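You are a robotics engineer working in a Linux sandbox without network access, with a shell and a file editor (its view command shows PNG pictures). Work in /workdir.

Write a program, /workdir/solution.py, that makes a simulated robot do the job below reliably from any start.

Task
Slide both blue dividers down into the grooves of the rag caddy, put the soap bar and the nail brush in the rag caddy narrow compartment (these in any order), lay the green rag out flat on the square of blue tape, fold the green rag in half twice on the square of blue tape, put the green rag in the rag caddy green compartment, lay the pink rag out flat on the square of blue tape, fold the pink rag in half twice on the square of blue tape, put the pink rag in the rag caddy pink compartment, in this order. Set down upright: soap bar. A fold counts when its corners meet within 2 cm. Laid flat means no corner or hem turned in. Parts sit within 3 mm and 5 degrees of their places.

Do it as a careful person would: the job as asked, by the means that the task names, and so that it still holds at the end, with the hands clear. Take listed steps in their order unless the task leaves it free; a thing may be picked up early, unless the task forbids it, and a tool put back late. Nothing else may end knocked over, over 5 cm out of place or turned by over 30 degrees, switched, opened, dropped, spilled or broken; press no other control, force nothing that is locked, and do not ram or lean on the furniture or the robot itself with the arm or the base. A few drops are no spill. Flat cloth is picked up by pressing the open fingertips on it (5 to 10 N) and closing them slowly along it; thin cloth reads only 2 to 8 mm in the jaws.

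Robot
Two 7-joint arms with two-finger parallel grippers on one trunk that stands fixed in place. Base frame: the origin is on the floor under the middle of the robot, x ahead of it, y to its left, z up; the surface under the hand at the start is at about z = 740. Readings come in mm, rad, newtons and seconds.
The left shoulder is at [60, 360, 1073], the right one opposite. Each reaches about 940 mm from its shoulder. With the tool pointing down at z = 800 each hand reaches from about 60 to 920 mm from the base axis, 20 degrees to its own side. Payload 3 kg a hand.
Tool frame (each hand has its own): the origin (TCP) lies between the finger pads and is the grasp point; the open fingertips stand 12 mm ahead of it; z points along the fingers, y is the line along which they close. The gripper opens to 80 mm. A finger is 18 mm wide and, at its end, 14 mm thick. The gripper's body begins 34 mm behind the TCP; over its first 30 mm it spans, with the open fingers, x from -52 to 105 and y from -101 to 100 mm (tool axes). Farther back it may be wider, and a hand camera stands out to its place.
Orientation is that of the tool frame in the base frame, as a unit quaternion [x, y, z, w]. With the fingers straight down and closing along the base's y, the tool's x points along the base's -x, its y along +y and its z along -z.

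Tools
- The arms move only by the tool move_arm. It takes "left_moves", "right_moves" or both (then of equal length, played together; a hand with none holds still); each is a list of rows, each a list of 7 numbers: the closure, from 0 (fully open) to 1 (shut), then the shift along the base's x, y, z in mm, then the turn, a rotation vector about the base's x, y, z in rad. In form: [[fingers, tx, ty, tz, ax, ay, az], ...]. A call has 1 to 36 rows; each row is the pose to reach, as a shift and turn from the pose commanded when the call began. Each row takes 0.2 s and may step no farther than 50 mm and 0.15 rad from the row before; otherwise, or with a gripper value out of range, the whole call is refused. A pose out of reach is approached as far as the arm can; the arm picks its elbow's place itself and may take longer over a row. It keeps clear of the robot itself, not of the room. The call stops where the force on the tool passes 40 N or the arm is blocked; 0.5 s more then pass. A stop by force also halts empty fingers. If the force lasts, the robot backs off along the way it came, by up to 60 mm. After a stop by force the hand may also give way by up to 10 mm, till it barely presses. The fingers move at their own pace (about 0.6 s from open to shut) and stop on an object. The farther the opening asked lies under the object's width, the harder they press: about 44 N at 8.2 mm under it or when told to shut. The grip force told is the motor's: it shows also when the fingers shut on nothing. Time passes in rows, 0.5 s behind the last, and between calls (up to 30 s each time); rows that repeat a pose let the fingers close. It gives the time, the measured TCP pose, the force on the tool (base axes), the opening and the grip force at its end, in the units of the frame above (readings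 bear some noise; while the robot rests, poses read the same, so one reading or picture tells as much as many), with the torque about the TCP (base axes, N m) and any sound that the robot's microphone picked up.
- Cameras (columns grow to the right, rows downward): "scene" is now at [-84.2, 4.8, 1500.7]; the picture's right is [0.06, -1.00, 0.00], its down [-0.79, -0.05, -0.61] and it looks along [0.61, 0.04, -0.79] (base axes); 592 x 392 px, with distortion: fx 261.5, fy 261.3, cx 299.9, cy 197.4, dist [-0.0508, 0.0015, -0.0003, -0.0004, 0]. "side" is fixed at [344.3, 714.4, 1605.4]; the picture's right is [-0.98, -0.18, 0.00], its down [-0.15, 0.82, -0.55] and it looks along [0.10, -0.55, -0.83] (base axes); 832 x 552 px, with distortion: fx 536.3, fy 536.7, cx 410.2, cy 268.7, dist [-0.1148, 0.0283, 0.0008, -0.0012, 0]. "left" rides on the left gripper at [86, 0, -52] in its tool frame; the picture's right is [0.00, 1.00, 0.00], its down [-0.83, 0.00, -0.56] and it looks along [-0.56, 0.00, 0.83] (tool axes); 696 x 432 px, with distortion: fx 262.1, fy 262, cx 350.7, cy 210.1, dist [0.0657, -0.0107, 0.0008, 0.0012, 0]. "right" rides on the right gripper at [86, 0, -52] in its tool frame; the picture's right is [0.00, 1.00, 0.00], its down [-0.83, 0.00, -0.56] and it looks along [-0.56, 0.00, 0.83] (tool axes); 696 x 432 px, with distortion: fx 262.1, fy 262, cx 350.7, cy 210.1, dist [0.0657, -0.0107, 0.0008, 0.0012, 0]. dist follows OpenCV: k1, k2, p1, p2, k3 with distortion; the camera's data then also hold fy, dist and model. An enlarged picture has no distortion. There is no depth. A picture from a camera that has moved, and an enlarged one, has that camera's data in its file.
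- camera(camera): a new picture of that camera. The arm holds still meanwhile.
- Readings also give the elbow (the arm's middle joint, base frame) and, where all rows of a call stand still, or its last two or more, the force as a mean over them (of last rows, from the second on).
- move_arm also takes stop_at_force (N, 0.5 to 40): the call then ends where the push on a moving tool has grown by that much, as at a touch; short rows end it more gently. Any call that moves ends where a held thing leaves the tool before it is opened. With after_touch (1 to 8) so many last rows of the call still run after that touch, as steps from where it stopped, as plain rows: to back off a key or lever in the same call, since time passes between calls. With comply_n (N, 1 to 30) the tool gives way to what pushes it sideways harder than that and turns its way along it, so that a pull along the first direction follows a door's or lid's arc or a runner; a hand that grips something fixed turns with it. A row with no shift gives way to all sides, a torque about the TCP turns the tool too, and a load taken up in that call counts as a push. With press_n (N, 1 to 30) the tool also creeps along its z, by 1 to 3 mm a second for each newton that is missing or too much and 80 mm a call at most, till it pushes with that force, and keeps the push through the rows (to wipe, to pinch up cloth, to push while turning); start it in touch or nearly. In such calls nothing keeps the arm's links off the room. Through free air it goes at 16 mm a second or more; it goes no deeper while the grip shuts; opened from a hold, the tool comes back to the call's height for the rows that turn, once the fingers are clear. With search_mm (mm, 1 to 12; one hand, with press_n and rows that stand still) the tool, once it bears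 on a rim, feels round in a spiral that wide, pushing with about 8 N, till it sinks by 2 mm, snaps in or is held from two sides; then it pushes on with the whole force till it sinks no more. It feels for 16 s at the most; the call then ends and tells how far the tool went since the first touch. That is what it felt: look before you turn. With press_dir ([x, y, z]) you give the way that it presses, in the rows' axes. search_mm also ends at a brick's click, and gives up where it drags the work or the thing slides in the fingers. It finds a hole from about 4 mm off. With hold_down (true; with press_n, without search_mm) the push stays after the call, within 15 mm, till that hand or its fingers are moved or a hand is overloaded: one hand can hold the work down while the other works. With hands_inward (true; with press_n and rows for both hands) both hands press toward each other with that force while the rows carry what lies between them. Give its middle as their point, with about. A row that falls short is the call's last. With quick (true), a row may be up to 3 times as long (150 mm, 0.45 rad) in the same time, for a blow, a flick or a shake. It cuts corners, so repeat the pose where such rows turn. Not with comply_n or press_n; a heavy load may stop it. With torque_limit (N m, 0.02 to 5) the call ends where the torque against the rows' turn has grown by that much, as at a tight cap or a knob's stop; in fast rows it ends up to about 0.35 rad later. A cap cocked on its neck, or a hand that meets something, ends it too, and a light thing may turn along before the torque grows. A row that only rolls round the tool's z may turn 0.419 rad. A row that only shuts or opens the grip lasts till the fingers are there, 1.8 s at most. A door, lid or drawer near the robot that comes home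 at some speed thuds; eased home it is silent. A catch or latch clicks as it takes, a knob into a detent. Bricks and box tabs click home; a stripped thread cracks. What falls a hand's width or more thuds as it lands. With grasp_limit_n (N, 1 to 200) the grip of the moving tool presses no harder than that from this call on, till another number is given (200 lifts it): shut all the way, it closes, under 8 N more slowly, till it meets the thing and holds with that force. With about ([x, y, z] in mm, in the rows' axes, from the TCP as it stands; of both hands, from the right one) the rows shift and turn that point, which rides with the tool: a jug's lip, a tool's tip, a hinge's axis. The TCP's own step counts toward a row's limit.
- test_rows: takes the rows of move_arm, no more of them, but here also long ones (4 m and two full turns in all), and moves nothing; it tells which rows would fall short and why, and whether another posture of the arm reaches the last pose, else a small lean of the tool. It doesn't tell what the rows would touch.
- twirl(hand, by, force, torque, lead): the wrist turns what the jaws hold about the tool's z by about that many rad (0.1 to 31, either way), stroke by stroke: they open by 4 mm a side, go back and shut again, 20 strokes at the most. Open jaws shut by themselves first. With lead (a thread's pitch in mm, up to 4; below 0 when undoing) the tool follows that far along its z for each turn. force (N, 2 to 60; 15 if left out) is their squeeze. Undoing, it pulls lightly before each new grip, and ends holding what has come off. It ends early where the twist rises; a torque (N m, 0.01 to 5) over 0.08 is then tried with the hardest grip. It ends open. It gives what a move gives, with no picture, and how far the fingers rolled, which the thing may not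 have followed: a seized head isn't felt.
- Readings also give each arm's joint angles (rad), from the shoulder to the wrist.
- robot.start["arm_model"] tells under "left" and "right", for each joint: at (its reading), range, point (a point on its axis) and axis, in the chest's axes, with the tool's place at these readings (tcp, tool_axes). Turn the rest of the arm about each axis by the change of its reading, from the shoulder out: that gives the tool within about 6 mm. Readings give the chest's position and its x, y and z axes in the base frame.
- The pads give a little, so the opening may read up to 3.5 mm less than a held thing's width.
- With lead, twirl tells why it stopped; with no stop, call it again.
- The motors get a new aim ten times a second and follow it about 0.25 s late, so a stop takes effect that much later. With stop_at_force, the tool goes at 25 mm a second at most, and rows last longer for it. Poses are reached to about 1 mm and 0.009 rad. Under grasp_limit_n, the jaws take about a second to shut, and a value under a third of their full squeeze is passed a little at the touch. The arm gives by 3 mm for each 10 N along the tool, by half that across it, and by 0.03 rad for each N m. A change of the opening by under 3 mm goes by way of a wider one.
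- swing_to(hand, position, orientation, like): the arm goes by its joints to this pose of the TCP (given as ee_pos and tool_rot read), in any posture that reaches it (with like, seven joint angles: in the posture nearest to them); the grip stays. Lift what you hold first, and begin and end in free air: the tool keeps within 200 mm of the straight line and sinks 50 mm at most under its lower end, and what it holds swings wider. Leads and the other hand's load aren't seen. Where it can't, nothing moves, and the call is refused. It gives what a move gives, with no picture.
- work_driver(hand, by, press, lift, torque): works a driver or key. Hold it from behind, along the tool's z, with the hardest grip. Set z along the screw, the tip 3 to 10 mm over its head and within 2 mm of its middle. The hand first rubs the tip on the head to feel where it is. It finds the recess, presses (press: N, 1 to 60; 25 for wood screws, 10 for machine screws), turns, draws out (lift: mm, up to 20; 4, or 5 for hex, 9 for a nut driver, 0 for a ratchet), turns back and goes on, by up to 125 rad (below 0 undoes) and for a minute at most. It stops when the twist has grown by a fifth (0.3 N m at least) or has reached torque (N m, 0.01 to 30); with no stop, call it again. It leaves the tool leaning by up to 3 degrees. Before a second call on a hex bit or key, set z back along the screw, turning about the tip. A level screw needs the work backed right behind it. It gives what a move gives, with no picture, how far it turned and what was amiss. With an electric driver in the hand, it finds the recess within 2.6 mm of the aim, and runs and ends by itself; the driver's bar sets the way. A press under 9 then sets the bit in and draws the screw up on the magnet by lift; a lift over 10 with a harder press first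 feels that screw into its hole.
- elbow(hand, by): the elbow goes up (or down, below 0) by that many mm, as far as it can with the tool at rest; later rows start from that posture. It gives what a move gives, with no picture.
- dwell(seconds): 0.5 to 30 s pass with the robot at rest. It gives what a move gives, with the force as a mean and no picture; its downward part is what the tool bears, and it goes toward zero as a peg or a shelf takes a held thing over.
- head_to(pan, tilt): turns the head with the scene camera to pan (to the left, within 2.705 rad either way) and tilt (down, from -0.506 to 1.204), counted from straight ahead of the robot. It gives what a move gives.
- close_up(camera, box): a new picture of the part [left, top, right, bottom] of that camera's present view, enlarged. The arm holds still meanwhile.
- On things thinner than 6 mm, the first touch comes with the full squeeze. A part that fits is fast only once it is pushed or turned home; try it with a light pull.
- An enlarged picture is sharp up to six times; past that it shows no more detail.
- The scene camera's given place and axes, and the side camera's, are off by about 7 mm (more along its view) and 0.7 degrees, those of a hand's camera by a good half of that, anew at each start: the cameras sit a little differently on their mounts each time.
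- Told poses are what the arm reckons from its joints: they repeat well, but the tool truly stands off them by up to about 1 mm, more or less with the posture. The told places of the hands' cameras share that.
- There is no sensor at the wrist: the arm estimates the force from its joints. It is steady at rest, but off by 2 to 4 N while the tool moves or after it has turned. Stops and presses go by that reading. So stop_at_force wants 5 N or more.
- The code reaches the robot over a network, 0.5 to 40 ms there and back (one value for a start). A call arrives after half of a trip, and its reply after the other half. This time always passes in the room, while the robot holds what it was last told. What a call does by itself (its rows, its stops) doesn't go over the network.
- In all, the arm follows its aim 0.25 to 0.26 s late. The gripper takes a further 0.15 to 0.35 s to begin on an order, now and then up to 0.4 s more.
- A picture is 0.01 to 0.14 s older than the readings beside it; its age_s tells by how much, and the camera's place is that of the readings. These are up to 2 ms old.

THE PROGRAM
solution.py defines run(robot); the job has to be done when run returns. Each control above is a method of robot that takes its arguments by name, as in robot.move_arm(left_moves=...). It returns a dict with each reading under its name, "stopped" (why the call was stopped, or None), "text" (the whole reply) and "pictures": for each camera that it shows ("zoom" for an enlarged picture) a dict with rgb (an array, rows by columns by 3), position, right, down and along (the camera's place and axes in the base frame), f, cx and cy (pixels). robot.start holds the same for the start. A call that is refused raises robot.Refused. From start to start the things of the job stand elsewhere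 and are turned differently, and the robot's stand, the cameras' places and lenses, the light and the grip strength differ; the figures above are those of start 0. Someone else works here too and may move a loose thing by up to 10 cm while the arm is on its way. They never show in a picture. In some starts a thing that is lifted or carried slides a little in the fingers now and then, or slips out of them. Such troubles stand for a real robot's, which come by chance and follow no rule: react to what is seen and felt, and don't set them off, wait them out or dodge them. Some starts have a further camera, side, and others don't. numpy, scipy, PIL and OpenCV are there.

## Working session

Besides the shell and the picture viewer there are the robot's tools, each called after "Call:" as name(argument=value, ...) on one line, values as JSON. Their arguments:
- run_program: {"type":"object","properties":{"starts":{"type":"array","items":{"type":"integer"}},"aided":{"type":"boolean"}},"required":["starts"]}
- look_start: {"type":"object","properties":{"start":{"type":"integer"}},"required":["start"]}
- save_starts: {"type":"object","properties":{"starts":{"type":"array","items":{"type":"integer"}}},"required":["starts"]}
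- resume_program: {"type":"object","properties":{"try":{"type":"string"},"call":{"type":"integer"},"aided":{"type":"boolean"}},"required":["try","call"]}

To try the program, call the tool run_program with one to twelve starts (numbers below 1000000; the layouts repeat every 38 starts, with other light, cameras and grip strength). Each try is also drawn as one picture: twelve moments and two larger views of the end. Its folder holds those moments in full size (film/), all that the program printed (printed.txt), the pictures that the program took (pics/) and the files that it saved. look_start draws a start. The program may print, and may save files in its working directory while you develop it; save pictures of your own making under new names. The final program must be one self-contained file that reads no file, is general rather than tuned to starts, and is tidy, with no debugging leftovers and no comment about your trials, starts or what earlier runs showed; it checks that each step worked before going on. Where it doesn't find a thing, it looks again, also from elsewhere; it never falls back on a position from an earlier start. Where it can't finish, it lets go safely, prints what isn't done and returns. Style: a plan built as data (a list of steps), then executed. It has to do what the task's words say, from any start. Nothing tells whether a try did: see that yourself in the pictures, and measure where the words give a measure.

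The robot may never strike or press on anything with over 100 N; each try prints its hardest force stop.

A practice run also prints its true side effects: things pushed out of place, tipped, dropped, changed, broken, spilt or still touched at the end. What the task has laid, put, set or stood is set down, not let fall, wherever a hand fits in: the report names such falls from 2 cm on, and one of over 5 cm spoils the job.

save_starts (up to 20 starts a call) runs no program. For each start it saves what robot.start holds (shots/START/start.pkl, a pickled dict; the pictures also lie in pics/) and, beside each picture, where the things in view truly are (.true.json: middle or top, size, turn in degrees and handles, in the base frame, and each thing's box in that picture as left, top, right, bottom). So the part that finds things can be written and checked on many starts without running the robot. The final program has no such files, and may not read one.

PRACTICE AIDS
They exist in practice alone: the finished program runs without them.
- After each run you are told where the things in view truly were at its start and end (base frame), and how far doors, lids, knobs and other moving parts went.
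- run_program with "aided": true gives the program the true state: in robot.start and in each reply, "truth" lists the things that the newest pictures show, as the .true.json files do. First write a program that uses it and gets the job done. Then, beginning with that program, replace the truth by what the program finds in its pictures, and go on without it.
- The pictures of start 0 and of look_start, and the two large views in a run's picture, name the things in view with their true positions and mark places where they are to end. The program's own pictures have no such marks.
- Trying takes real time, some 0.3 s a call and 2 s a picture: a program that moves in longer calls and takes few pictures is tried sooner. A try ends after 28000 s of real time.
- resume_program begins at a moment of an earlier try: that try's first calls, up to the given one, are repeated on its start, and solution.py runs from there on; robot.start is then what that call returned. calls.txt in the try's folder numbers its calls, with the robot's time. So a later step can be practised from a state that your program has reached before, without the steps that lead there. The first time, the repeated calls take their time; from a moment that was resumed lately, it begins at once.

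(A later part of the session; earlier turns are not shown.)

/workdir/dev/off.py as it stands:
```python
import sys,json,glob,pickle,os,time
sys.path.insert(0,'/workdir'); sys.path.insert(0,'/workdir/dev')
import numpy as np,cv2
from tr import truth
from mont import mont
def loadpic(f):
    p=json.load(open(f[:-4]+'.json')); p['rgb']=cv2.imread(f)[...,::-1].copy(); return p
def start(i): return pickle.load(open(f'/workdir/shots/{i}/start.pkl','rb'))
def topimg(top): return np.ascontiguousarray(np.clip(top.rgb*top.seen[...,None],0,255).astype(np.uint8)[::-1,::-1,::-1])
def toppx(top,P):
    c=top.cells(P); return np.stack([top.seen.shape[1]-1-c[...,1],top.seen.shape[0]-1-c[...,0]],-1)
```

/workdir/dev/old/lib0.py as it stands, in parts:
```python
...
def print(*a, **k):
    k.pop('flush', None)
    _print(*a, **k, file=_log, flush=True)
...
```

```bash
cd /workdir/dev; cat p6_parts.py
```

```text
# ---------------------------------------------------------------- the dividers, the soap and the brush


class Dropped(Exception):
    """A part has left the jaws."""


def learn_caddy(job):
    """Measures the caddy from both sides, which also shows how the left camera sits."""
    rig, caddy = job.rig, job.caddy
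    rig.park("right")
    for _ in range(3):
        locate(job, caddy, "left")
        views = []
        for groove, turned in ((GROOVES[0], False), (GROOVES[0], True), (MATS["pink"] + 40, True), (GROOVES[1], False)):
            xy = caddy.spot((0, groove))
            yaw = easy_yaw("left", xy, caddy.pose[2])
            if turned:
                yaw = max(yaw + vec(-math.pi, -2.4, math.pi, 2.4), key=lambda a: min(wrist_room("left", xy, a), 0.3))
            rig.go("left", Aim(at(xy, TABLE + 120), yaw, 0, 0, 80), rest=1)
            views.append(rig.look("left"))
        pose = calibrate(rig, views, caddy_model, caddy.pose, (5.0, 2.0))
        if pose is not None:
            caddy.pose = pose
            dbg_pose('learnt', caddy.name, pose)  #D
            return
    raise Trouble("the caddy cannot be measured")


def grip_part(rig, part, placed):
    """Takes an upright part from above. Gives its frame as seen from the tool, or None if it is not caught."""
    yaw = easy_yaw("left", placed[:2, 3], pose_of(placed)[2])
    spot = carried(frame(placed[:3, 3], turn([0, 0, yaw])), part.grip)
    rig.travel("left", spot, placed[2, 3] + part.half[2] + 20, yaw, gap=part.gap)
    blocked = rig.go("left", Aim(spot, yaw, pace=10), stop_at_force=10)
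    if not blocked:
        rig.go("left", Aim(gap=0))
        say(rig, 'grip ' + part.name, 'left')  #D
        if part.in_jaws(rig):
            return frame((part.grip[0], 0, rig.place("left")[2] - placed[2, 3]), DOWN)
    rig.go("left", Aim(gap=part.gap))
    rig.go("left", height(TRAVEL))
    return None


def take_from_board(job, part):
    rig = job.rig
    for _ in range(3):
        locate(job, job.board, "left")
        if not reaches("left", job.board.spot(part.stand), NEAREST - 20, STRETCHED):
            fetch_board(job)
            continue
        placed = part.standing(job.board.pose, part.stand)
        dbg_box('on board', part.name, placed)  #D
        held = grip_part(rig, part, placed)
        if held is not None:
            del job.board.load[part]
            return held
    del job.board.load[part]
    raise Dropped


def bring(rig, part, held, goal, above, **options):
    """Moves the held part to above its goal. Returns why the move stopped, or None."""
    tool = goal @ np.linalg.inv(held)
    tool[2, 3] += above
    stopped = rig.go("left", rig.aim_at("left", tool, pace=options.pop("pace", 40.0)), **options)
    if not part.in_jaws(rig):
        raise Dropped
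    return stopped


def lift_part(rig, part):
    rig.go("left", height(rig.place("left")[2] + 18, pace=9), height(TABLE + 112, pace=30))
    if not part.in_jaws(rig):
        raise Dropped


def seat_of(job, part, own, yaw=0.0):
    """The part's frame in the caddy, turned end for end if that suits the wrist better."""
    pose = job.caddy.pose
    return part.standing(pose, own, easy_yaw("left", to_world(pose, vec(*own)), pose[2] + yaw) - pose[2])


def refresh(job, part, held):
    """Looks past the held part at the caddy, and at how a divider now sits in the jaws."""
    rig = job.rig
    view = rig.look("left")
    if not recheck(job, job.caddy, view):
        offset = np.linalg.inv(frame_of(job.caddy.pose)) @ rig.tool("left")
        survey(job, job.caddy)
        tool = frame_of(job.caddy.pose) @ offset
        bring(rig, part, np.eye(4), tool, 40)
        bring(rig, part, np.eye(4), tool, 0, rest=1)
        view = rig.look("left")
        recheck(job, job.caddy, view)
    if part.half is not DIVIDER:
        return held
    tool, model = rig.tool("left"), box_model(DIVIDER - (0, 0.15, 0.5), "blue")
    fits = [fit_model([view], model, tool @ frame((0, 0, 0), turn([0, tilt, 0])) @ held, IN_JAWS, (12, 5, 2, 1))
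            for tilt in (0, -0.2, 0.2)]
    fit = max(fits, key=lambda fit: fit.support * (fit.doubt < 12))
    seen = np.linalg.inv(tool) @ fit.frame
    dbg_box(f'in jaws doubt {fit.doubt:.2f} {[round(f.support) for f in fits]} {seen[:3, 3]} {np.degrees(rotvec_of(DOWN @ seen[:3, :3]))}', part.name, fit.frame); keep([view], 'jaws', tool=tool, held=held)  #D
    return seen if fit.doubt < 12 else held


def thread_divider(rig, held, goal):
    """Dips one end into its groove and swings the other one in, each with a sweep across the rim to find it."""
    corner = DIVIDER * (-1, 0, -1)

    def aim(along, across, depth, tilt, twist, rows):
        pivot = frame(corner + (along, across, RIM - FLOOR - depth), turn([0, -tilt, twist]))
        return rig.aim_at("left", goal @ pivot @ frame(-corner) @ np.linalg.inv(held), rows=rows)

    for _ in range(2):
        rig.go("left", aim(0.5, 0, -2.5, 0.06, 0, 2), rest=1)
    rig.go("left", aim(0.5, 0, 4, 0.06, 0, 3), aim(0.5, 1.8, 4, 0.06, 0, 2), aim(0.5, -1.8, 4, 0.06, 0, 4),
           aim(0.5, 0, 4, 0.06, 0, 2), aim(-1.8, 0, 6, 0.06, 0, 3), aim(-1.8, 0, 7, 0.016, 0, 4),
           aim(-1.8, 0, 7, 0.016, 0.02, 3), aim(-1.8, 0, 7, 0.016, -0.02, 6), aim(-1.3, 0, 7, 0.008, 0, 3))


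def heights_of_ends(placed):
    """How far the ends of a divider stand above the caddy's floor."""
    return carried(placed, DIVIDER * [[-1, 0, -1], [1, 0, -1]])[:, 2] - TABLE - FLOOR


def insert_divider(job, part, held, groove):
    """Lowers the held divider into its grooves. False if it keeps bearing on the rim."""
    rig = job.rig
    lift_part(rig, part)
    for _ in range(5):
        for above in (72, 46):
            bring(rig, part, held, seat_of(job, part, (0, groove)) @ frame((6, 0, 0)), above, rest=1)
            held = refresh(job, part, held)
        goal = seat_of(job, part, (0, groove))
        thread_divider(rig, held, goal)
        say(rig, f"threaded {rig.reading['left_torque']}", 'left')  #D
        here = rig.place("left")[2]
        if not rig.go("left", height(here - 8, pace=1.5), stop_at_force=7):
            rig.go("left", height(here - RIM + FLOOR + 5, pace=4), stop_at_force=12)
        short = (rig.tool("left") @ held)[2, 3] - goal[2, 3]
        say(rig, f'inserted short {short:.1f}', 'left')  #D
        if short < 8:
            return True
        rig.go("left", height(here + 35, pace=8))
    return False


def let_go(rig, gap):
    rig.go("left", Aim(gap=gap))
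    rig.go("left", height(TABLE + 75, pace=20), height(TABLE + 125), rest=1)


def divider_misfit(job, part, groove):
    """How far the divider's higher end stands above its seat; None if it is not in the grooves."""
    rig = job.rig
    goal = seat_of(job, part, (0, groove))
    aside = job.caddy.spot((0, groove - 70))
    rig.travel("left", aside, TABLE + 135, pose_of(goal)[2], gap=80)
    view = rig.look("left")
    if not recheck(job, job.caddy, view):
        locate(job, job.caddy, "left")
        return divider_misfit(job, part, groove)
    goal = seat_of(job, part, (0, groove))

    def top_edges(eye):
        marks = box_marks(part.half, eye, 3.0)
        return [(marks[marks[:, 0, 2] > part.half[2] - 1], step_from("blue"))]

    fit = fit_model([view], top_edges, goal, (2, 4), (14, 4, 2))
    dbg_box(f'seated doubt {fit.doubt:.2f}', part.name, fit.frame); keep([view], 'seated', goal=goal)  #D
    misfit = heights_of_ends(fit.frame).max()
    return misfit if fit.doubt < 3 and misfit < 28 else None


def press_divider(job, groove):
    rig = job.rig
    for x in (0, -50, 50):
        xy = job.caddy.spot((x, groove))
        rig.travel("left", xy, TABLE + 95, easy_yaw("left", xy, job.caddy.pose[2] + QUARTER), gap=0)
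        rig.go("left", height(TOUCH + FLOOR + 2 * DIVIDER[2] - 3, pace=4), stop_at_force=12)
        rig.go("left", height(TABLE + 95))


def fit_divider(job, index):
    part, groove = job.dividers[index], GROOVES[index]
    for _ in range(5):
        try:
            held = take_from_board(job, part) if part in job.board.load else recover(job, part)
            inserted = insert_divider(job, part, held, groove)
        except Dropped:
            job.rig.go("left", Aim(gap=part.gap), height(TRAVEL))
            continue
        if not inserted:
            raise Trouble("a divider does not find its grooves")
        let_go(job.rig, part.gap)
        for _ in range(3):
            misfit = divider_misfit(job, part, groove)
            log('misfit', misfit)  #D
            if misfit is None:
                break
            if misfit < 1.8:
                job.caddy.load[part] = (0, groove)
                return
            press_divider(job, groove)
    raise Trouble("a divider is not in its grooves")


def set_in_narrow(job, part, held, x):
    """Stands the held part in the narrow compartment."""
    rig = job.rig
    lift_part(rig, part)
    for miss in (0, 0, 4, -4, 0):
        bring(rig, part, held, seat_of(job, part, (x, NARROW), QUARTER), 62, rest=1)
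        refresh(job, part, held)
        goal = seat_of(job, part, (x, NARROW + miss), QUARTER)
        bring(rig, part, held, goal, 58)
        bring(rig, part, held, goal, -1.0, pace=4, stop_at_force=7)
        short = (rig.tool("left") @ held)[2, 3] - goal[2, 3]
        say(rig, f'set short {short:.1f}', 'left')  #D
        if short < 14:
            let_go(rig, 2 * part.half[1] + 5)
            return
    raise Trouble(f"the {part.name} does not go into the narrow compartment")


def push_to_end(job, part, x):
    """Pushes a part along the narrow compartment to its end, which leaves room for the fingers and the next part."""
    rig, caddy = job.rig, job.caddy
    behind = part.half[1] + 14
    start, end = caddy.spot((x + behind + 12, NARROW)), caddy.spot((2 - CADDY_INNER[0] + part.half[1] + behind, NARROW))
    rig.travel("left", start, TABLE + 75, easy_yaw("left", start, caddy.pose[2] + QUARTER), gap=0)
    if not rig.go("left", height(TABLE + 32, pace=10), stop_at_force=8):
        rig.go("left", Aim(at(end, TABLE + 32), pace=4), stop_at_force=8)
        rig.go("left", Aim(at((rig.place("left")[:2] * 3 + start) / 4, TABLE + 34)))
    rig.go("left", height(TABLE + 75, pace=20), height(TABLE + 125), rest=1)


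def stand_in_caddy(job, part, x):
    for _ in range(5):
        try:
            held = take_from_board(job, part) if part in job.board.load else recover(job, part)
            set_in_narrow(job, part, held, x)
        except Dropped:
            job.rig.go("left", Aim(gap=part.gap), height(TRAVEL))
            continue
        if x < 0:
            push_to_end(job, part, x)
        job.rig.go("left", Aim(gap=80)); keep([job.rig.look('left')], 'narrow'); log('truth', _G['truth'].get(part.name))  #D
        return
    raise Trouble(f"the {part.name} is not in the narrow compartment")


def recover(job, part):
    job.rig.park()  #D
    views = [job.rig.overview(*job.bench())]  #D
    for thing in (job.caddy, job.board):  #D
        inspect(job, thing, 'left'); views.append(job.rig.wide['left'])  #D
    keep(views, 'lost'); log('LOST', part.name, _G['truth'].get(part.name) or _G['truth'].get('dividers'))  #D
    raise Trouble(f"the {part.name} is lost")
```

```bash
cd /workdir/dev; cat p3_fit.py
```

```text
# ---------------------------------------------------------------- fitting known shapes to pictures

ON_TABLE, IN_JAWS, FREE = (0, 1, 5), (0, 1, 2, 4, 5), (0, 1, 2, 3, 4, 5)
Fit = collections.namedtuple("Fit", "frame doubt support")


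def step_from(colour, to=None):
    """Approves of an edge that has the colour on its inner side and another one on its outer side."""
    if to:
        return lambda inner, outer: has_colour(inner, colour) & has_colour(outer, to)
    return lambda inner, outer: has_colour(inner, colour) & ~has_colour(outer, colour)


def line_marks(start, end, outward, trim, spacing):
    """Marks along an edge, each a row of its point, the edge's direction and the outward direction."""
    along = unit(end - start)
    steps = np.arange(trim, norm(end - start) - trim + 0.1, spacing)
    return np.array([[start + s * along, along, outward] for s in steps]).reshape(-1, 3, 3)


def outline_marks(corners, z, trim, spacing, facing=1.0):
    return np.concatenate([line_marks(at(a, z), at(b, z), at(-facing * left_of(unit(b - a)), 0), trim, spacing)
                           for a, b in zip(corners, np.roll(corners, -1, axis=0))])


def box_marks(half, eye, spacing, centre=(0.0, 0.0, 0.0)):
    """Marks along the outline that a box shows to a camera at eye."""
    eye, axes, marks = eye - centre, np.eye(3), [np.zeros((0, 3, 3))]
    for k, (a, b) in itertools.product(range(3), itertools.product((-1, 1), repeat=2)):
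        i, j = (k + 1) % 3, (k + 2) % 3
        if (a * eye[i] > half[i]) != (b * eye[j] > half[j]):
            middle = a * half[i] * axes[i] + b * half[j] * axes[j]
            outward = unit(np.cross(axes[k], middle - eye))
            marks.append(line_marks(centre + middle - half[k] * axes[k], centre + middle + half[k] * axes[k],
                                    outward * np.sign(outward @ middle), min(2.5, 0.6 * half[k]),
                                    min(spacing, 0.2 * half[k])))
    return np.concatenate(marks)


def unhidden(marks, eye, boxes):
    """The marks that none of the boxes, each a half size and a centre, hides from the eye."""
    for half, centre in boxes:
        ways = eye - marks[:, 0] + 1e-9
        shares = np.sort([(centre + side * (half + 2) - marks[:, 0]) / ways for side in (-1, 1)], axis=0)
        marks = marks[shares[1].min(axis=1) < np.maximum(shares[0].max(axis=1), 0)]
    return marks


def find_edges(view, marks, placed, span, accept):
    """Looks across each mark for a step in colour. Gives rows of own point, pixel and the edge's normal."""
    points = carried(placed, marks[:, 0])
    shown = view.inside(view.project(points), 2) & ((points - view.place) @ view.axes[2] > 20)
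    marks, points = marks[shown], points[shown]
    if not len(marks):
        return np.zeros((0, 7))
    pixels = view.project(points)
    along, across = (view.project(points + marks[:, k] @ placed[:3, :3].T) - pixels for k in (1, 2))
    along /= np.maximum(np.linalg.norm(along, axis=1, keepdims=True), 1e-9)
    normal = along[:, ::-1] * (1, -1)
    scale = np.sum(normal * across, axis=1, keepdims=True)
    normal *= np.sign(scale)
    side = 3.0
    reach = np.clip(np.abs(scale) * span, 1.0, 90.0)
    offsets = np.arange(-np.ceil(reach.max() + side), np.ceil(reach.max() + side) + 0.1, 0.5)
    track = pixels[:, None] + offsets[None, :, None] * normal[:, None]
    profile = sum(view.sample(track + k * along[:, None]) for k in (-1.5, -0.5, 0.5, 1.5)) / 4
    slope = np.linalg.norm(ndimage.gaussian_filter1d(np.sqrt(profile + 4), 1.6, axis=1, order=1), axis=2)
    tint, shift = view.tint(profile), int(2 * side)
    good = accept(np.roll(tint, shift, axis=1), np.roll(tint, -shift, axis=1))
    good &= (np.abs(offsets) <= reach) & view.inside(track, 4)
    good &= (slope >= np.roll(slope, 1, axis=1)) & (slope > np.roll(slope, -1, axis=1))
    rows = np.nonzero(good.any(axis=1))[0]
    best = np.argmax(slope * good, axis=1)[rows]
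    before, peak, after = (slope[rows, best + k] for k in (-1, 0, 1))
    offset = offsets[best] + 0.25 * (before - after) / np.minimum(before - 2 * peak + after, -1e-6)
    return np.c_[marks[rows, 0], pixels[rows] + offset[:, None] * normal[rows], normal[rows]]


def sight(view, model, placed, span):
    """Where the view shows the edges of a model, which gives its marks and their tests for a camera's own place."""
    eye = carried(np.linalg.inv(placed), view.place)
    return np.concatenate([find_edges(view, marks, placed, span, accept) for marks, accept in model(eye)])


def misses(view, sighting, placed):
    return np.sum((view.project(carried(placed, sighting[:, :3])) - sighting[:, 3:5]) * sighting[:, 5:], axis=1)


def nudged(placed, freedom, amounts):
    """The frame moved along (0 to 2) and about (3 to 5) its own axes; a turn of 1 is a hundredth of a rad."""
    twist = np.zeros(6)
    twist[list(freedom)] = amounts
    return placed @ frame(twist[:3], turn(twist[3:] / 100))


def fit_model(views, model, placed, freedom, spans):
    """Moves the frame till the model's edges lie on those in the views.

    The fit's doubt is in mm; its support counts the marks that lie on their edges against those that do not."""
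    for span in spans:
        sightings = [sight(view, model, placed, span) for view in views]

        def residuals(amounts):
            moved = nudged(placed, freedom, amounts)
            return np.concatenate([misses(v, s, moved) for v, s in zip(views, sightings)] + [amounts / 30])

        fit = optimize.least_squares(residuals, np.zeros(len(freedom)), loss="soft_l1", f_scale=0.7, max_nfev=25)
        placed = nudged(placed, freedom, fit.x)
    close = np.abs(fit.fun) < 1.5
    close[-len(freedom):] = True
    radius = max((np.linalg.norm(s[:, :3], axis=1).max() for s in sightings if len(s)), default=1.0)
    slopes = fit.jac[close] * np.where(np.array(freedom) < 3, 1.0, 100 / radius)
    firmness = np.linalg.eigvalsh(slopes.T @ slopes)[0]
    _G['fit'] = (int(close.sum()), len(close), round(float(np.median(np.abs(fit.fun))), 2))  #D
    doubt = 4.0 / math.sqrt(max(firmness, 1e-4)) if close.sum() >= 30 else math.inf
    return Fit(placed, doubt, float(np.sum(1 - np.minimum(np.abs(fit.fun), 3) / 1.5)))


def match_pose(view, layers, yaws, low, high, step=5.0):
    """The pose at which templates fit best, and how well; layers holds (colour, height, weights by own place)."""
    tops = {z: TopView(view, low, high, TABLE + z, step) for z in {layer[1] for layer in layers}}
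    maps = [tops[z].mask(colour).astype(np.float32) for colour, z, _ in layers]
    offsets = np.arange(-int(250 / step), int(250 / step) + 1) * step
    grid = np.stack(np.meshgrid(offsets, offsets, indexing="ij"), -1)
    best = (-np.inf, None)
    for yaw in yaws:
        own = to_own(vec(0, 0, yaw), grid)
        weights = [template(own).astype(np.float32) for _, _, template in layers]
        score = sum(cv2.filter2D(m, -1, w, borderType=cv2.BORDER_CONSTANT) for m, w in zip(maps, weights))
        score /= sum(w.clip(0).sum() for w in weights)
        cell = np.unravel_index(np.argmax(score), score.shape)
        if score[cell] > best[0]:
            best = (float(score[cell]), np.r_[low + np.array(cell) * step, yaw])
    return best


# ---------------------------------------------------------------- the things, in their own frames

TAPE_OUTER, TAPE_INNER = 175.0, 157.0
TAPE_MARKS = np.r_[outline_marks(rectangle(TAPE_OUTER, TAPE_OUTER), 0.2, 28, 7),
                   outline_marks(rectangle(TAPE_INNER, TAPE_INNER), 0.2, 10, 7, facing=-1)]
TAPE_LAYERS = [("blue", 0, lambda own: in_box(own, TAPE_OUTER, TAPE_OUTER) & ~in_box(own, TAPE_INNER, TAPE_INNER))]

FLOOR, RIM = 6.0, 40.0
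CADDY_OUTER, CADDY_INNER = (90.0, 200.0), (83.0, 193.0)
MATS = {"green": -109.9, "pink": 63.5}
GROOVES = (-23.2, 150.2)
NARROW = 173.2
MAT_MARKS = {colour: outline_marks(rectangle(80, 80, (0, y)), FLOOR + 0.3, 5, 4) for colour, y in MATS.items()}
CADDY_LAYERS = [("green", FLOOR, lambda own: in_box(own, 80, 80, (0, MATS["green"]))),
                ("pink", FLOOR, lambda own: in_box(own, 80, 80, (0, MATS["pink"]))),
                ("brown", RIM, lambda own: in_box(own, *CADDY_OUTER) & ~in_box(own, 75, 175, (0, -10)))]

PLATE = vec(160, 40, 3)
POSTS, POST_TOP = (-15.0, -115.0), 20.0
DIVIDER, SOAP, BRUSH = vec(86.5, 3, 23), vec(13, 26, 18), vec(13, 32, 18)
RACKS = ((-65.0, -22.25), (-65.0, 22.25))
SOAP_STAND, BRUSH_STAND = (68.0, 0.0), (132.0, 0.0)
BARE_BOARD_LAYERS = [("dark", FLOOR, lambda own: 2.0 * in_box(own, 160, 40) - in_box(own, 180, 60))]
FULL_BOARD_LAYERS = [("dark", 20, lambda own: 1.5 * in_box(own, 160, 45) - 0.5 * in_box(own, 190, 90)),
                     ("yellow", 30, lambda own: 5.0 * in_box(own, 16, 28, SOAP_STAND))]


def tape_model(eye):
    return [(TAPE_MARKS, step_from("blue", "wood"))]


def darker_wood(inner, outer):
    return has_colour(inner, "wood") & has_colour(outer, "wood") & (outer[..., 2] > inner[..., 2] + 0.2)


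def caddy_model(eye):
    """The edges of the mats, or of the rim where it hides them, and the mouth of a groove right under the camera."""
    model = []
    for side, y in itertools.product((-1, 1), GROOVES):
        if norm(eye[:2] - (85 * side, y)) < 30 and eye[2] < RIM + 110:
            marks = outline_marks(rectangle(2, 3.5, (85 * side, y)), RIM, 1.0, 0.15)
            model.append((marks[np.abs(marks[:, 2, 1]) > 0.5], darker_wood))
    for colour, marks in MAT_MARKS.items():
        marks = marks.copy()
        at_rim = marks[:, 0] + (eye - marks[:, 0]) * (RIM - FLOOR) / max(eye[2] - FLOOR, 1.0)
        beyond = np.abs(at_rim[:, :2]) > CADDY_INNER
        behind_wall = np.any(beyond & (at_rim[:, :2] * marks[:, 2, :2] > 0), axis=1)
        marks[behind_wall, 0] = np.clip(at_rim, at(np.negative(CADDY_INNER), RIM), at(CADDY_INNER, RIM))[behind_wall]
        model.append((marks[beyond.sum(axis=1) == behind_wall], step_from(colour, "wood")))
    return model


def board_model(eye):
    def on_table_or_tape(inner, outer):
        return darker_wood(inner, outer) | step_from("wood", "blue")(inner, outer)

    return [(box_marks(PLATE, eye, 4.0, vec(0, 0, PLATE[2])), on_table_or_tape)]


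def box_model(half, colour):
    return lambda eye: [(box_marks(half, eye, 3.0), step_from(colour))]
```

```bash
cd /workdir/dev/old; ls; cat e14.py | head -60; echo ------; cat e21.py | head -80; echo -----; cat e19.py | head -60
```

```text
col.py
crop4.py
dbg.py
e1.py
e10.py
e11.py
e12.py
e13.py
e14.py
e15.py
e16.py
e17.py
e18.py
e19.py
e2.py
e20.py
e21.py
e22.py
e3.py
e4.py
e5.py
e6.py
e7.py
e8.py
e9.py
elib.py
lib0.py
p1_base.py
p2_rig.py
p3_fit.py
p4_cal.py
plan_view.py


def touch_z(rig, pitch):
    return rig.table + TIP * math.cos(pitch) + 9 * abs(math.sin(pitch))

def run(robot):
    rig = rig_resume(robot)
    T = vec(490, -40)
    for k in range(3):
        c = peek(rig, 'green', T)[:, :2]
        d = [norm(c[0] - c[2]), norm(c[1] - c[3])]
        log('diagonals', d)
        if abs(d[0] - d[1]) < 3: break
        i = int(np.argmin(d))
        ends = sorted([c[i], c[i + 2]], key=lambda p: -p[1])
        e = unit(ends[0] - ends[1])
        pull = abs(d[0] - d[1]) / 4 + 2
        P = {h: p - SIGN[h] * 24 * e for h, p in zip(HANDS, ends)}
        rig.move({h: [Aim(at(P[h], 830), yaw=facing(h), gap=6), Aim(at(P[h], 768)), Aim(at(P[h], 752), pace=8)] for h in HANDS}, rest=1)
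        say(rig, 'pressed')
        rig.move({h: [Aim(at(P[h] + SIGN[h] * pull * e, 752), pace=3)] for h in HANDS}, rest=1)
        say(rig, 'pulled'); rig.look('left'); true_rag('green')
        rig.move({h: [Aim((None, None, 800), pace=20), park_aim(rig, h)] for h in HANDS})
    c = peek(rig, 'green', T)[:, :2]
    m = {'left': (c[0] + c[1]) / 2, 'right': (c[2] + c[3]) / 2}
    e = unit(m['left'] - m['right'])
    P = {h: m[h] - SIGN[h] * 18 * e for h in HANDS}
    span = norm(P['left'] - P['right'])
    rig.move({h: [Aim(at(P[h], 820), yaw=facing(h) + wrap(bearing(e) - math.pi / 2), gap=30), Aim(at(P[h], 768)), Aim(at(P[h], 752), pace=6)] for h in P}, rest=1)
    rig.move({h: [Aim(gap=0)] for h in HANDS}, rest=2); say(rig, 'pinched')
    rig.move({h: [Aim((None, None, 800), pace=25), Aim((None, None, 895), pace=40), Aim((T[0] + 160, T[1] + SIGN[h] * span / 2, 890), yaw=facing(h))] for h in HANDS})
    rig.move({h: [Aim((None, None, 872)), Aim((T[0] + 60, None, 825), pace=30), Aim((T[0] - 45, None, 772), pace=30), Aim((T[0] - 55, None, 765), pace=10)] for h in HANDS})
    rig.move({h: [Aim(gap=20)] for h in HANDS})
    rig.move({h: [Aim((T[0] - 75, None, 790), pace=15), Aim((None, None, 860))] for h in HANDS})
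    rig.look('left')
    rig.move({h: [park_aim(rig, h)] for h in HANDS})
    c = peek(rig, 'green', T)[:, :2]
    log('FOLD1 miss', c[0] - c[1], c[3] - c[2])
------


def run(robot):
    rig = rig_resume(robot)
    rig.gap = {h: 0.0 for h in HANDS}; rig.yaw['right'] = math.pi
    def see(tag):
        rig.look('right'); c = true_rag('green'); log(tag, 'miss', np.linalg.norm(c[:, None] - c[None], axis=2).max().round(1), (c - c[1]).astype(int).tolist(), c[1])
    def go(path, **k): rig.move({h: [Aim((None, y, z), roll=-SIGN[h] * r, pace=p) for y, z, r, p in path] for h in HANDS}, **k)
    for name, path in (('shallow', ((-170, 872, 0, 25), (-20, 842, 0, 25), (40, 810, 0, 25), (70, 772, 0, 25))),
                       ('shallow fast', ((-170, 872, 0, 49), (-20, 842, 0, 49), (40, 810, 0, 49), (70, 772, 0, 25))),
                       ('shallow roll', ((-170, 874, 0.5, 25), (-20, 842, 0.5, 25), (40, 810, 0.45, 25), (70, 772, 0.1, 25))),
                       ('plain', ((-130, 872, 0, 25), (-30, 825, 0, 25), (70, 772, 0, 25)))):
        go([(path[0][0], 888, path[0][2], 30)], rest=2); see('hang')
        go(path); see(name)
        go([(30, 820, 0, 25), (-40, 888, 0, 30)])
-----


def run(robot):
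    rig = rig_resume(robot)
    rig.yaw['right'] = math.pi
    T = vec(490, -40); h = 'left'
    off = {'left': -44, 'right': 44}
    def see(tag):
        rig.look(h); c = true_rag('green'); log(tag, 'miss', np.linalg.norm(c[:, None] - c[None], axis=2).max().round(1), c - c[1]) if False else log(tag, 'miss', np.linalg.norm(c[:, None] - c[None], axis=2).max().round(1), (c - c[1]).astype(int).tolist())
    rig.gap = {k: 0.0 for k in HANDS}
    y = T[1] + 45
    rig.move({k: [Aim((None, y + dy, z), roll=-SIGN[k] * r, pace=p) for dy, z, r, p in ((-175, 885, PRE, 30), (-165, 866, PRE, 30), (-90, 830, PRE, 25), (-45, 800, PRE, 25), (-10, 775, 0.2, 20), (0, 768, 0.1, 10))] for k in HANDS})
    see('laid'); say(rig, 'laid')
    rig.move({k: [Aim(gap=24)] for k in HANDS}); rig.move({k: [Aim((None, None, 820), pitch=-0.38, roll=0, pace=20)] for k in HANDS}); see('folded')
    rig.move({k: [Aim((T[0] + 2 * off[k], T[1] + 50 + SIGN[k] * 150, 930)), park_aim(rig, k)] for k in HANDS})
    rig.look('scene')
    o = see_rag(rig, T, 'green')
    front = np.percentile(o.body[:, 1], 99.5); x = o.centre[0]
    log('front', front, x)
    p = vec(x, front + 6.5 + CLEAR - GAP / 2)
    rig.go(h, Aim(at(p, 820), yaw=0, roll=TILT, gap=GAP), Aim(at(p, 775))); see('before')
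    rig.go(h, Aim(at(p, ZP), pace=6), rest=1); say(rig, 'down', h); rig.look(h)
    rig.go(h, Aim(gap=0)); say(rig, 'pinched', h); see('pinched')
    t = _G['truth']['rag caddy green compartment']; q = vec(*t['top'][:2]); yaw = math.radians(t['yaw'])
    u = heading(yaw); u = u if u[1] > 0 else -u
    rig.go(h, Aim((None, p[1] - 30, 820), roll=0, pace=25), Aim((None, p[1] - 60, 905), pace=30), Aim(at(q - 135 * u, 895), yaw=bearing(u) - math.pi / 2), rest=2)
    see('hang')
    rig.go(h, *[Aim(at(q + s * u, z), pace=20, roll=r) for s, z, r in ((-110, 885, -ROLL), (-40, 845, -ROLL), (20, 825, -ROLL))]); see('over')
    rig.go(h, *[Aim(at(q + s * u, z), pace=20, roll=r) for s, z, r in ((58, 800, 0), (60, 772, 0))])
    say(rig, 'in', h); see('in')
    rig.go(h, Aim(at(q + 54 * u, 772), gap=18)); rig.go(h, Aim((None, None, 830), pace=25)); see('free'); rig.go(h, park_aim(rig, h))
    c = peek(rig, 'green', q, 110)
```

```bash
cd /workdir; cat dev/offv.py dev/sum.py dev/mont.py; ls runs/035_start5 | head -50; python3 dev/sum.py 035 'OUTLINE|TRUE|SCAN|TOOK|relay|diag|STOP|DROP|pinched|pressed' 170 | head -90
```

```text
from off import *
import math
_G={}
for f in ('p1_base','p2_rig','p3_fit','p4_cal','p5_slide','p6_parts'): exec(open(f'/workdir/dev/{f}.py').read())
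np.set_printoptions(precision=1,suppress=True,linewidth=200)
def loadviews(f):
    out=[]
    for d in pickle.load(open(f,'rb')):
        v=View(dict(d['view'],rgb=d['rgb']),d.get('camera','x'),np.zeros(6),d['wood']); v.truth=d.get('truth'); out.append(v)
    return out
def tpose(t): return vec(*(t.get('centre') or t['top'])[:2], math.radians(t['yaw']))
def dp(a,b): return np.r_[a[:2]-b[:2],math.degrees(wrap(a[2]-b[2]))]
G=_G
log=print
def runview(run,name):
    st=pickle.load(open(f'/workdir/runs/{run}/states.pkl','rb')); st=st[max(st)]
    cam='scene' if 'zoom' in name else name.split('_')[1]
    return View(loadpic(f'/workdir/runs/{run}/pics/{name}.png'),cam,np.array(st['fix'][cam]),np.array(st['wood'][cam]))
def bare_job():
    global Rig
    keep=Rig; Rig=lambda r:None
    j=Job(None); Rig=keep
    return j
import sys,re,glob
pat=sys.argv[2] if len(sys.argv)>2 else r'TROUBLE|Traceback|Error|LOST|TEXT|misfit|inserted|set short|done|STOP'
for d in sorted(glob.glob(f'/workdir/runs/{sys.argv[1]}_start*'),key=lambda d:int(d.split('start')[1])):
    print('##',d.split('/')[-1])
    for l in open(d+'/log.txt'):
        if re.search(pat,l) and 'changed by as much' not in l: print('  ',l.rstrip()[:int(sys.argv[3]) if len(sys.argv)>3 else 110])
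import sys,cv2,numpy as np
def mont(files,cols=2,w=696,out='/tmp/m.png',label=True):
    ims=[]
    for f in files:
        im=cv2.imread(f) if isinstance(f,str) else f
        h=int(round(im.shape[0]*w/im.shape[1]))
        im=cv2.resize(im,(w,h),interpolation=cv2.INTER_AREA if im.shape[1]>w else cv2.INTER_CUBIC)
        if label and isinstance(f,str):
            p=f.split('/'); t=(p[-3][:3]+p[-3][9:] if len(p)>2 and p[-2] in('pics','film') else '')+' '+p[-1][:-4]
            cv2.putText(im,t,(4,14),0,0.5,(0,0,0),3);cv2.putText(im,t,(4,14),0,0.5,(0,255,255),1)
        ims.append(im)
    rows=[]
    for i in range(0,len(ims),cols):
        r=ims[i:i+cols]; H=max(x.shape[0] for x in r)
        r=[np.pad(x,((0,H-x.shape[0]),(0,0),(0,0))) for x in r]+[np.zeros((H,w,3),np.uint8)]*(cols-len(r))
        rows.append(np.hstack(r))
    cv2.imwrite(out,np.vstack(rows))
if __name__=='__main__':
    mont(sys.argv[3:],int(sys.argv[1]),int(sys.argv[2]))
calls.txt
d01_outline.jpg
d01_top.pkl
d02_pick.jpg
d03_scan.jpg
d03_scan.pkl
d04_took.jpg
d05_scan.jpg
d05_scan.pkl
d06_took.jpg
d07_spread.jpg
d08_outline.jpg
d08_top.pkl
d09_spread.jpg
d10_outline.jpg
d10_top.pkl
d11_spread.jpg
d12_outline.jpg
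d12_top.pkl
film
film.png
log.txt
pics
printed.txt
solution.py
states.pkl
## 035_start1
   68s c44       TRUE green [[368, -492, 744], [411, -423, 741], [407, -301, 741], [412, -487, 762]] sides [81, 122, 187, 48] open 0.24 top 802.0
   68s c44 OUTLINE area 0.237 corners 2 err [[3, 2], [-36, -19]] hems 0 flat False
   73s c46 pressed | r p[ 401.6 -322.5  753.8] y71.9 F[-0.2  3.2  7.2] w50.1
   76s c47    STOP in row 1 (right hand): the force on the tool passed its limit at 40
   76s c47 pinched | r p[ 401.3 -322.6  754. ] y71.8 F[ 0.4  0.3 -0.8] w2.9
   103s c63 SCAN length 340 tip [-43.5 -17.7 959.7] miss 4.6 true [-44.9 -19.1 957.3] [6.3 8.9 3. ] corner drops [ -4 220 235 344]
   116s c70 TOOK left w 2.0 miss [-0.4 10. ] off [-0.3 -0.1 -0.1] corners at [ 57  72  81 282]
   138s c79       TRUE green [[679, 170, 741], [600, 16, 741], [706, -186, 766], [735, 57, 741]] sides [173, 229, 246, 126] open 0.42 top 766.0
   138s c79 OUTLINE area 0.419 corners 2 err [[1, 3], [1, 0]] hems 0 flat False
   144s c81 pressed | r p[ 702.1 -167.1  752.7] y-31.3 F[-2.4 -3.4 -0.2] w49.6
   146s c82 pinched | r p[ 702.2 -166.6  752.5] y-31.3 F[-0.7 -1.9 -0.9] w2.7
   173s c98 SCAN length 334 tip [-51.3  -6.2 966.4] miss 10.1 true [-53.6  -9.2 963.5] [16.9 13.9  3. ] corner drops [-16 210 222 337]
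   184s c105 TOOK left w 2.0 miss [ 7.5 10. ] off [ 0.1 -0.2 -0.4] corners at [ 32 101 106 327]
   214s c123 SCAN length 320 tip [ 25.2  53.5 980.4] miss 3.2 true [ 27.4  56.2 974.7] [5.3 3.4 1. ] corner drops [ -5 203 228 326]
   227s c130 TOOK right w 2.0 miss [-4.4 -2.2] off [ 0.2 -0.1  0.4] corners at [ 72  73  93 277]
   242s c138       TRUE green [[714, 155, 742], [589, -63, 743], [653, -207, 742], [497, 7, 747]] sides [251, 158, 265, 263] open 0.66 top 768.0
   242s c138 OUTLINE area 0.691 corners 2 err [[5, 2], [3, 3]] hems 1 flat False
   242s c138 relay sense -1 {'left': (array([529.2,  10.4]), -0.94), 'right': (array([ 667.2, -177.5]), 2.2)}
   249s c140 pressed | l p[530.1  10.1 754.2] y-53.7 F[-3.1 -2.   6.2] w30.0 | r p[ 667.9 -177.1  754. ] y126.5 F[-1.8 -0.9  5.5] w30.0
   250s c141 pinched | l p[530.6   9.6 754.3] y-53.7 F[-1.9 -2.1  5.5] w0.0 | r p[ 667.1 -177.   754.2] y126.5 F[-1.6  1.4  3.9] w2.2
   250s c141 DROPPED 0.0 2.2
   258s c149       TRUE green [[691, 162, 741], [591, -65, 742], [650, -207, 742], [500, 7, 745]] sides [248, 154, 261, 246] open 0.67 top 755.0
   258s c149 OUTLINE area 0.696 corners 2 err [[2, 1], [2, 1]] hems 1 flat False
   258s c149 relay sense -1 {'left': (array([531.6,   7.5]), -0.96), 'right': (array([ 662.2, -178.4]), 2.18)}
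   266s c151 pressed | l p[532.    6.6 754.1] y-54.7 F[-2.3 -1.5  5.2] w30.0 | r p[ 663.  -178.1  754.3] y125.0 F[-1.1  1.5  3.4] w30.2
   272s c152 pinched | l p[532.2   6.8 754.2] y-55.0 F[-1.  -2.7  4.4] w2.7 | r p[ 662.8 -177.9  754.3] y125.1 F[-0.6  2.2  3.5] w2.9
   292s c160       TRUE green [[605, 115, 741], [603, -147, 747], [352, -157, 741], [360, 108, 743]] sides [262, 251, 265, 245] open 0.96 top 754.0
   292s c160 OUTLINE area 0.955 corners 4 err [[5, 0], [6, -1], [1, 3], [2, 0]] hems 4 flat False
   292s c160 relay sense -1 {'left': (array([385.5,  90.8]), -1.59), 'right': (array([ 381.2, -140.4]), 1.55)}
   298s c162 pressed | l p[386.1  90.1 753.8] y-91.5 F[-2.2  1.6 13.7] w29.5 | r p[ 381.1 -140.1  754.3] y89.0 F[1.2 1.9 0.9] w30.0
   304s c163 pinched | l p[386.1  89.6 754. ] y-91.2 F[-0.4 -0.6  7. ] w2.5 | r p[ 381.5 -139.8  754.3] y89.0 F[0.8 1.7 0.8] w2.7
## 035_start5
   76s c45       TRUE pink [[538, -525, 742], [594, -384, 744], [513, -381, 741], [442, -576, 741]] sides [152, 81, 208, 109] open 0.35 top 794.0
   76s c45 OUTLINE area 0.383 corners 3 err [[-2, 2], [1, 2], [-3, 1]] hems 0 flat False
   81s c47 pressed | r p[ 585.6 -405.5  753.8] y67.7 F[-0.1 -4.8  8.3] w49.9
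   86s c48 pinched | r p[ 585.7 -405.4  753.8] y67.8 F[-1.7 -2.2  9.4] w2.9
   114s c64 SCAN length 362 tip [-39.8  11.5 938.4] miss 3.0 true [-38.1  12.5 938. ] [ 6.2 11.9  2. ] corner drops [  0 243 249 362]
   125s c71 TOOK left w 0.0 miss [-6.7  0.3] off [0.4 0.6 0.4] corners at [ 57  71 101 312]
   149s c87 SCAN length 361 tip [-34.5  16.9 938.8] miss 8.0 true [-35.5  17.2 937.8] [ 7.4 10.5  1. ] corner drops [ -2 243 249 363]
   160s c94 TOOK left w 1.7 miss [-1.6 -1.4] off [ 0.  -0.9  0.5] corners at [ 53  87 111 312]
   176s c102       TRUE pink [[536, -56, 742], [721, -234, 751], [624, -16, 741], [722, 135, 741]] sides [257, 239, 180, 267] open 0.64 top 766.0
   176s c102 OUTLINE area 0.687 corners 2 err [[-1, 3], [-1, 1]] hems 1 flat False
   176s c102 relay sense -1 {'left': (array([726.4, 106.8]), -2.35), 'right': (array([564.5, -58.2]), 0.79)}
   184s c104 pressed | l p[726.7 106.3 754.2] y-134.4 F[-1.2  1.   3.3] w29.9 | r p[564.6 -57.4 753.8] y45.5 F[-0.8 -1.6  5.2] w30.7
   189s c105 pinched | l p[726.9 106.2 754.5] y-134.4 F[ 0.3 -0.1  4.4] w2.9 | r p[565.6 -57.2 753.7] y45.5 F[-1.5 -2.3  5.9] w2.9
   205s c113       TRUE pink [[337, -209, 744], [586, -198, 741], [573, 67, 741], [312, 53, 741]] sides [249, 265, 261, 263] open 0.95 top 755.0
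   205s c113 OUTLINE area 0.953 corners 3 err [[-4, 0], [-1, 0], [-2, 3]] hems 2 flat False
   205s c113 relay sense -1 {'left': (array([556.1,  41.9]), -3.1), 'right': (array([328.1,  32.4]), 0.04)}
   215s c115 pressed | l p[557.1  41.4 754.2] y-177.6 F[-1.   0.3  5.4] w29.6 | r p[328.8  33.1 753.8] y2.4 F[-0.9 -1.   4.8] w32.2
   221s c116 pinched | l p[556.9  41.1 754.3] y-177.7 F[ 0.7 -0.2  5.2] w2.9 | r p[328.7  33.  753.9] y2.9 F[-0.6 -0.5  4.8] w2.3
   238s c124       TRUE pink [[582, -192, 743], [568, 69, 741], [313, 57, 741], [318, -202, 741]] sides [261, 255, 259, 264] open 0.98 top 749.0
   238s c124 OUTLINE area 0.974 corners 4 err [[-3, 2], [2, 0], [1, -1], [0, 0]] hems 4 flat True
   238s c124 diagonals [368.7 368.9]
```

```bash
cd /workdir; sed -n 138,156p runs/035_start1/calls.txt | cut -c1-150; cat runs/035_start1/printed.txt | tail -5; python3 - <<'E'
import json
import glob
f=sorted(glob.glob('/workdir/shots/1/pics/*scene*.true.json'))[0]
for t in json.load(open(f)):
    if 'rag' in t['name'] and 'caddy' not in t['name'] or 'compartment' in t['name']: print(t)
E
```

```text
138 242.2 s close_up
139 247.5 s move_arm
140 248.8 s move_arm
141 250.1 s move_arm
142 250.8 s move_arm
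143 252.6 s move_arm
144 253.6 s move_arm
145 258.3 s move_arm
146 258.3 s close_up
147 259.6 s close_up
148 259.7 s close_up
149 259.9 s close_up
150 265.0 s move_arm
151 266.3 s move_arm
152 271.8 s move_arm
153 275.4 s move_arm
154 275.4 s close_up
155 277.1 s move_arm
156 281.0 s move_arm
TROUBLE flat the green rag does not come to lie flatTraceback (most recent call last):
  File "<stdin>", line 5, in <module>
TypeError: string indices must be integers, not 'str'
```

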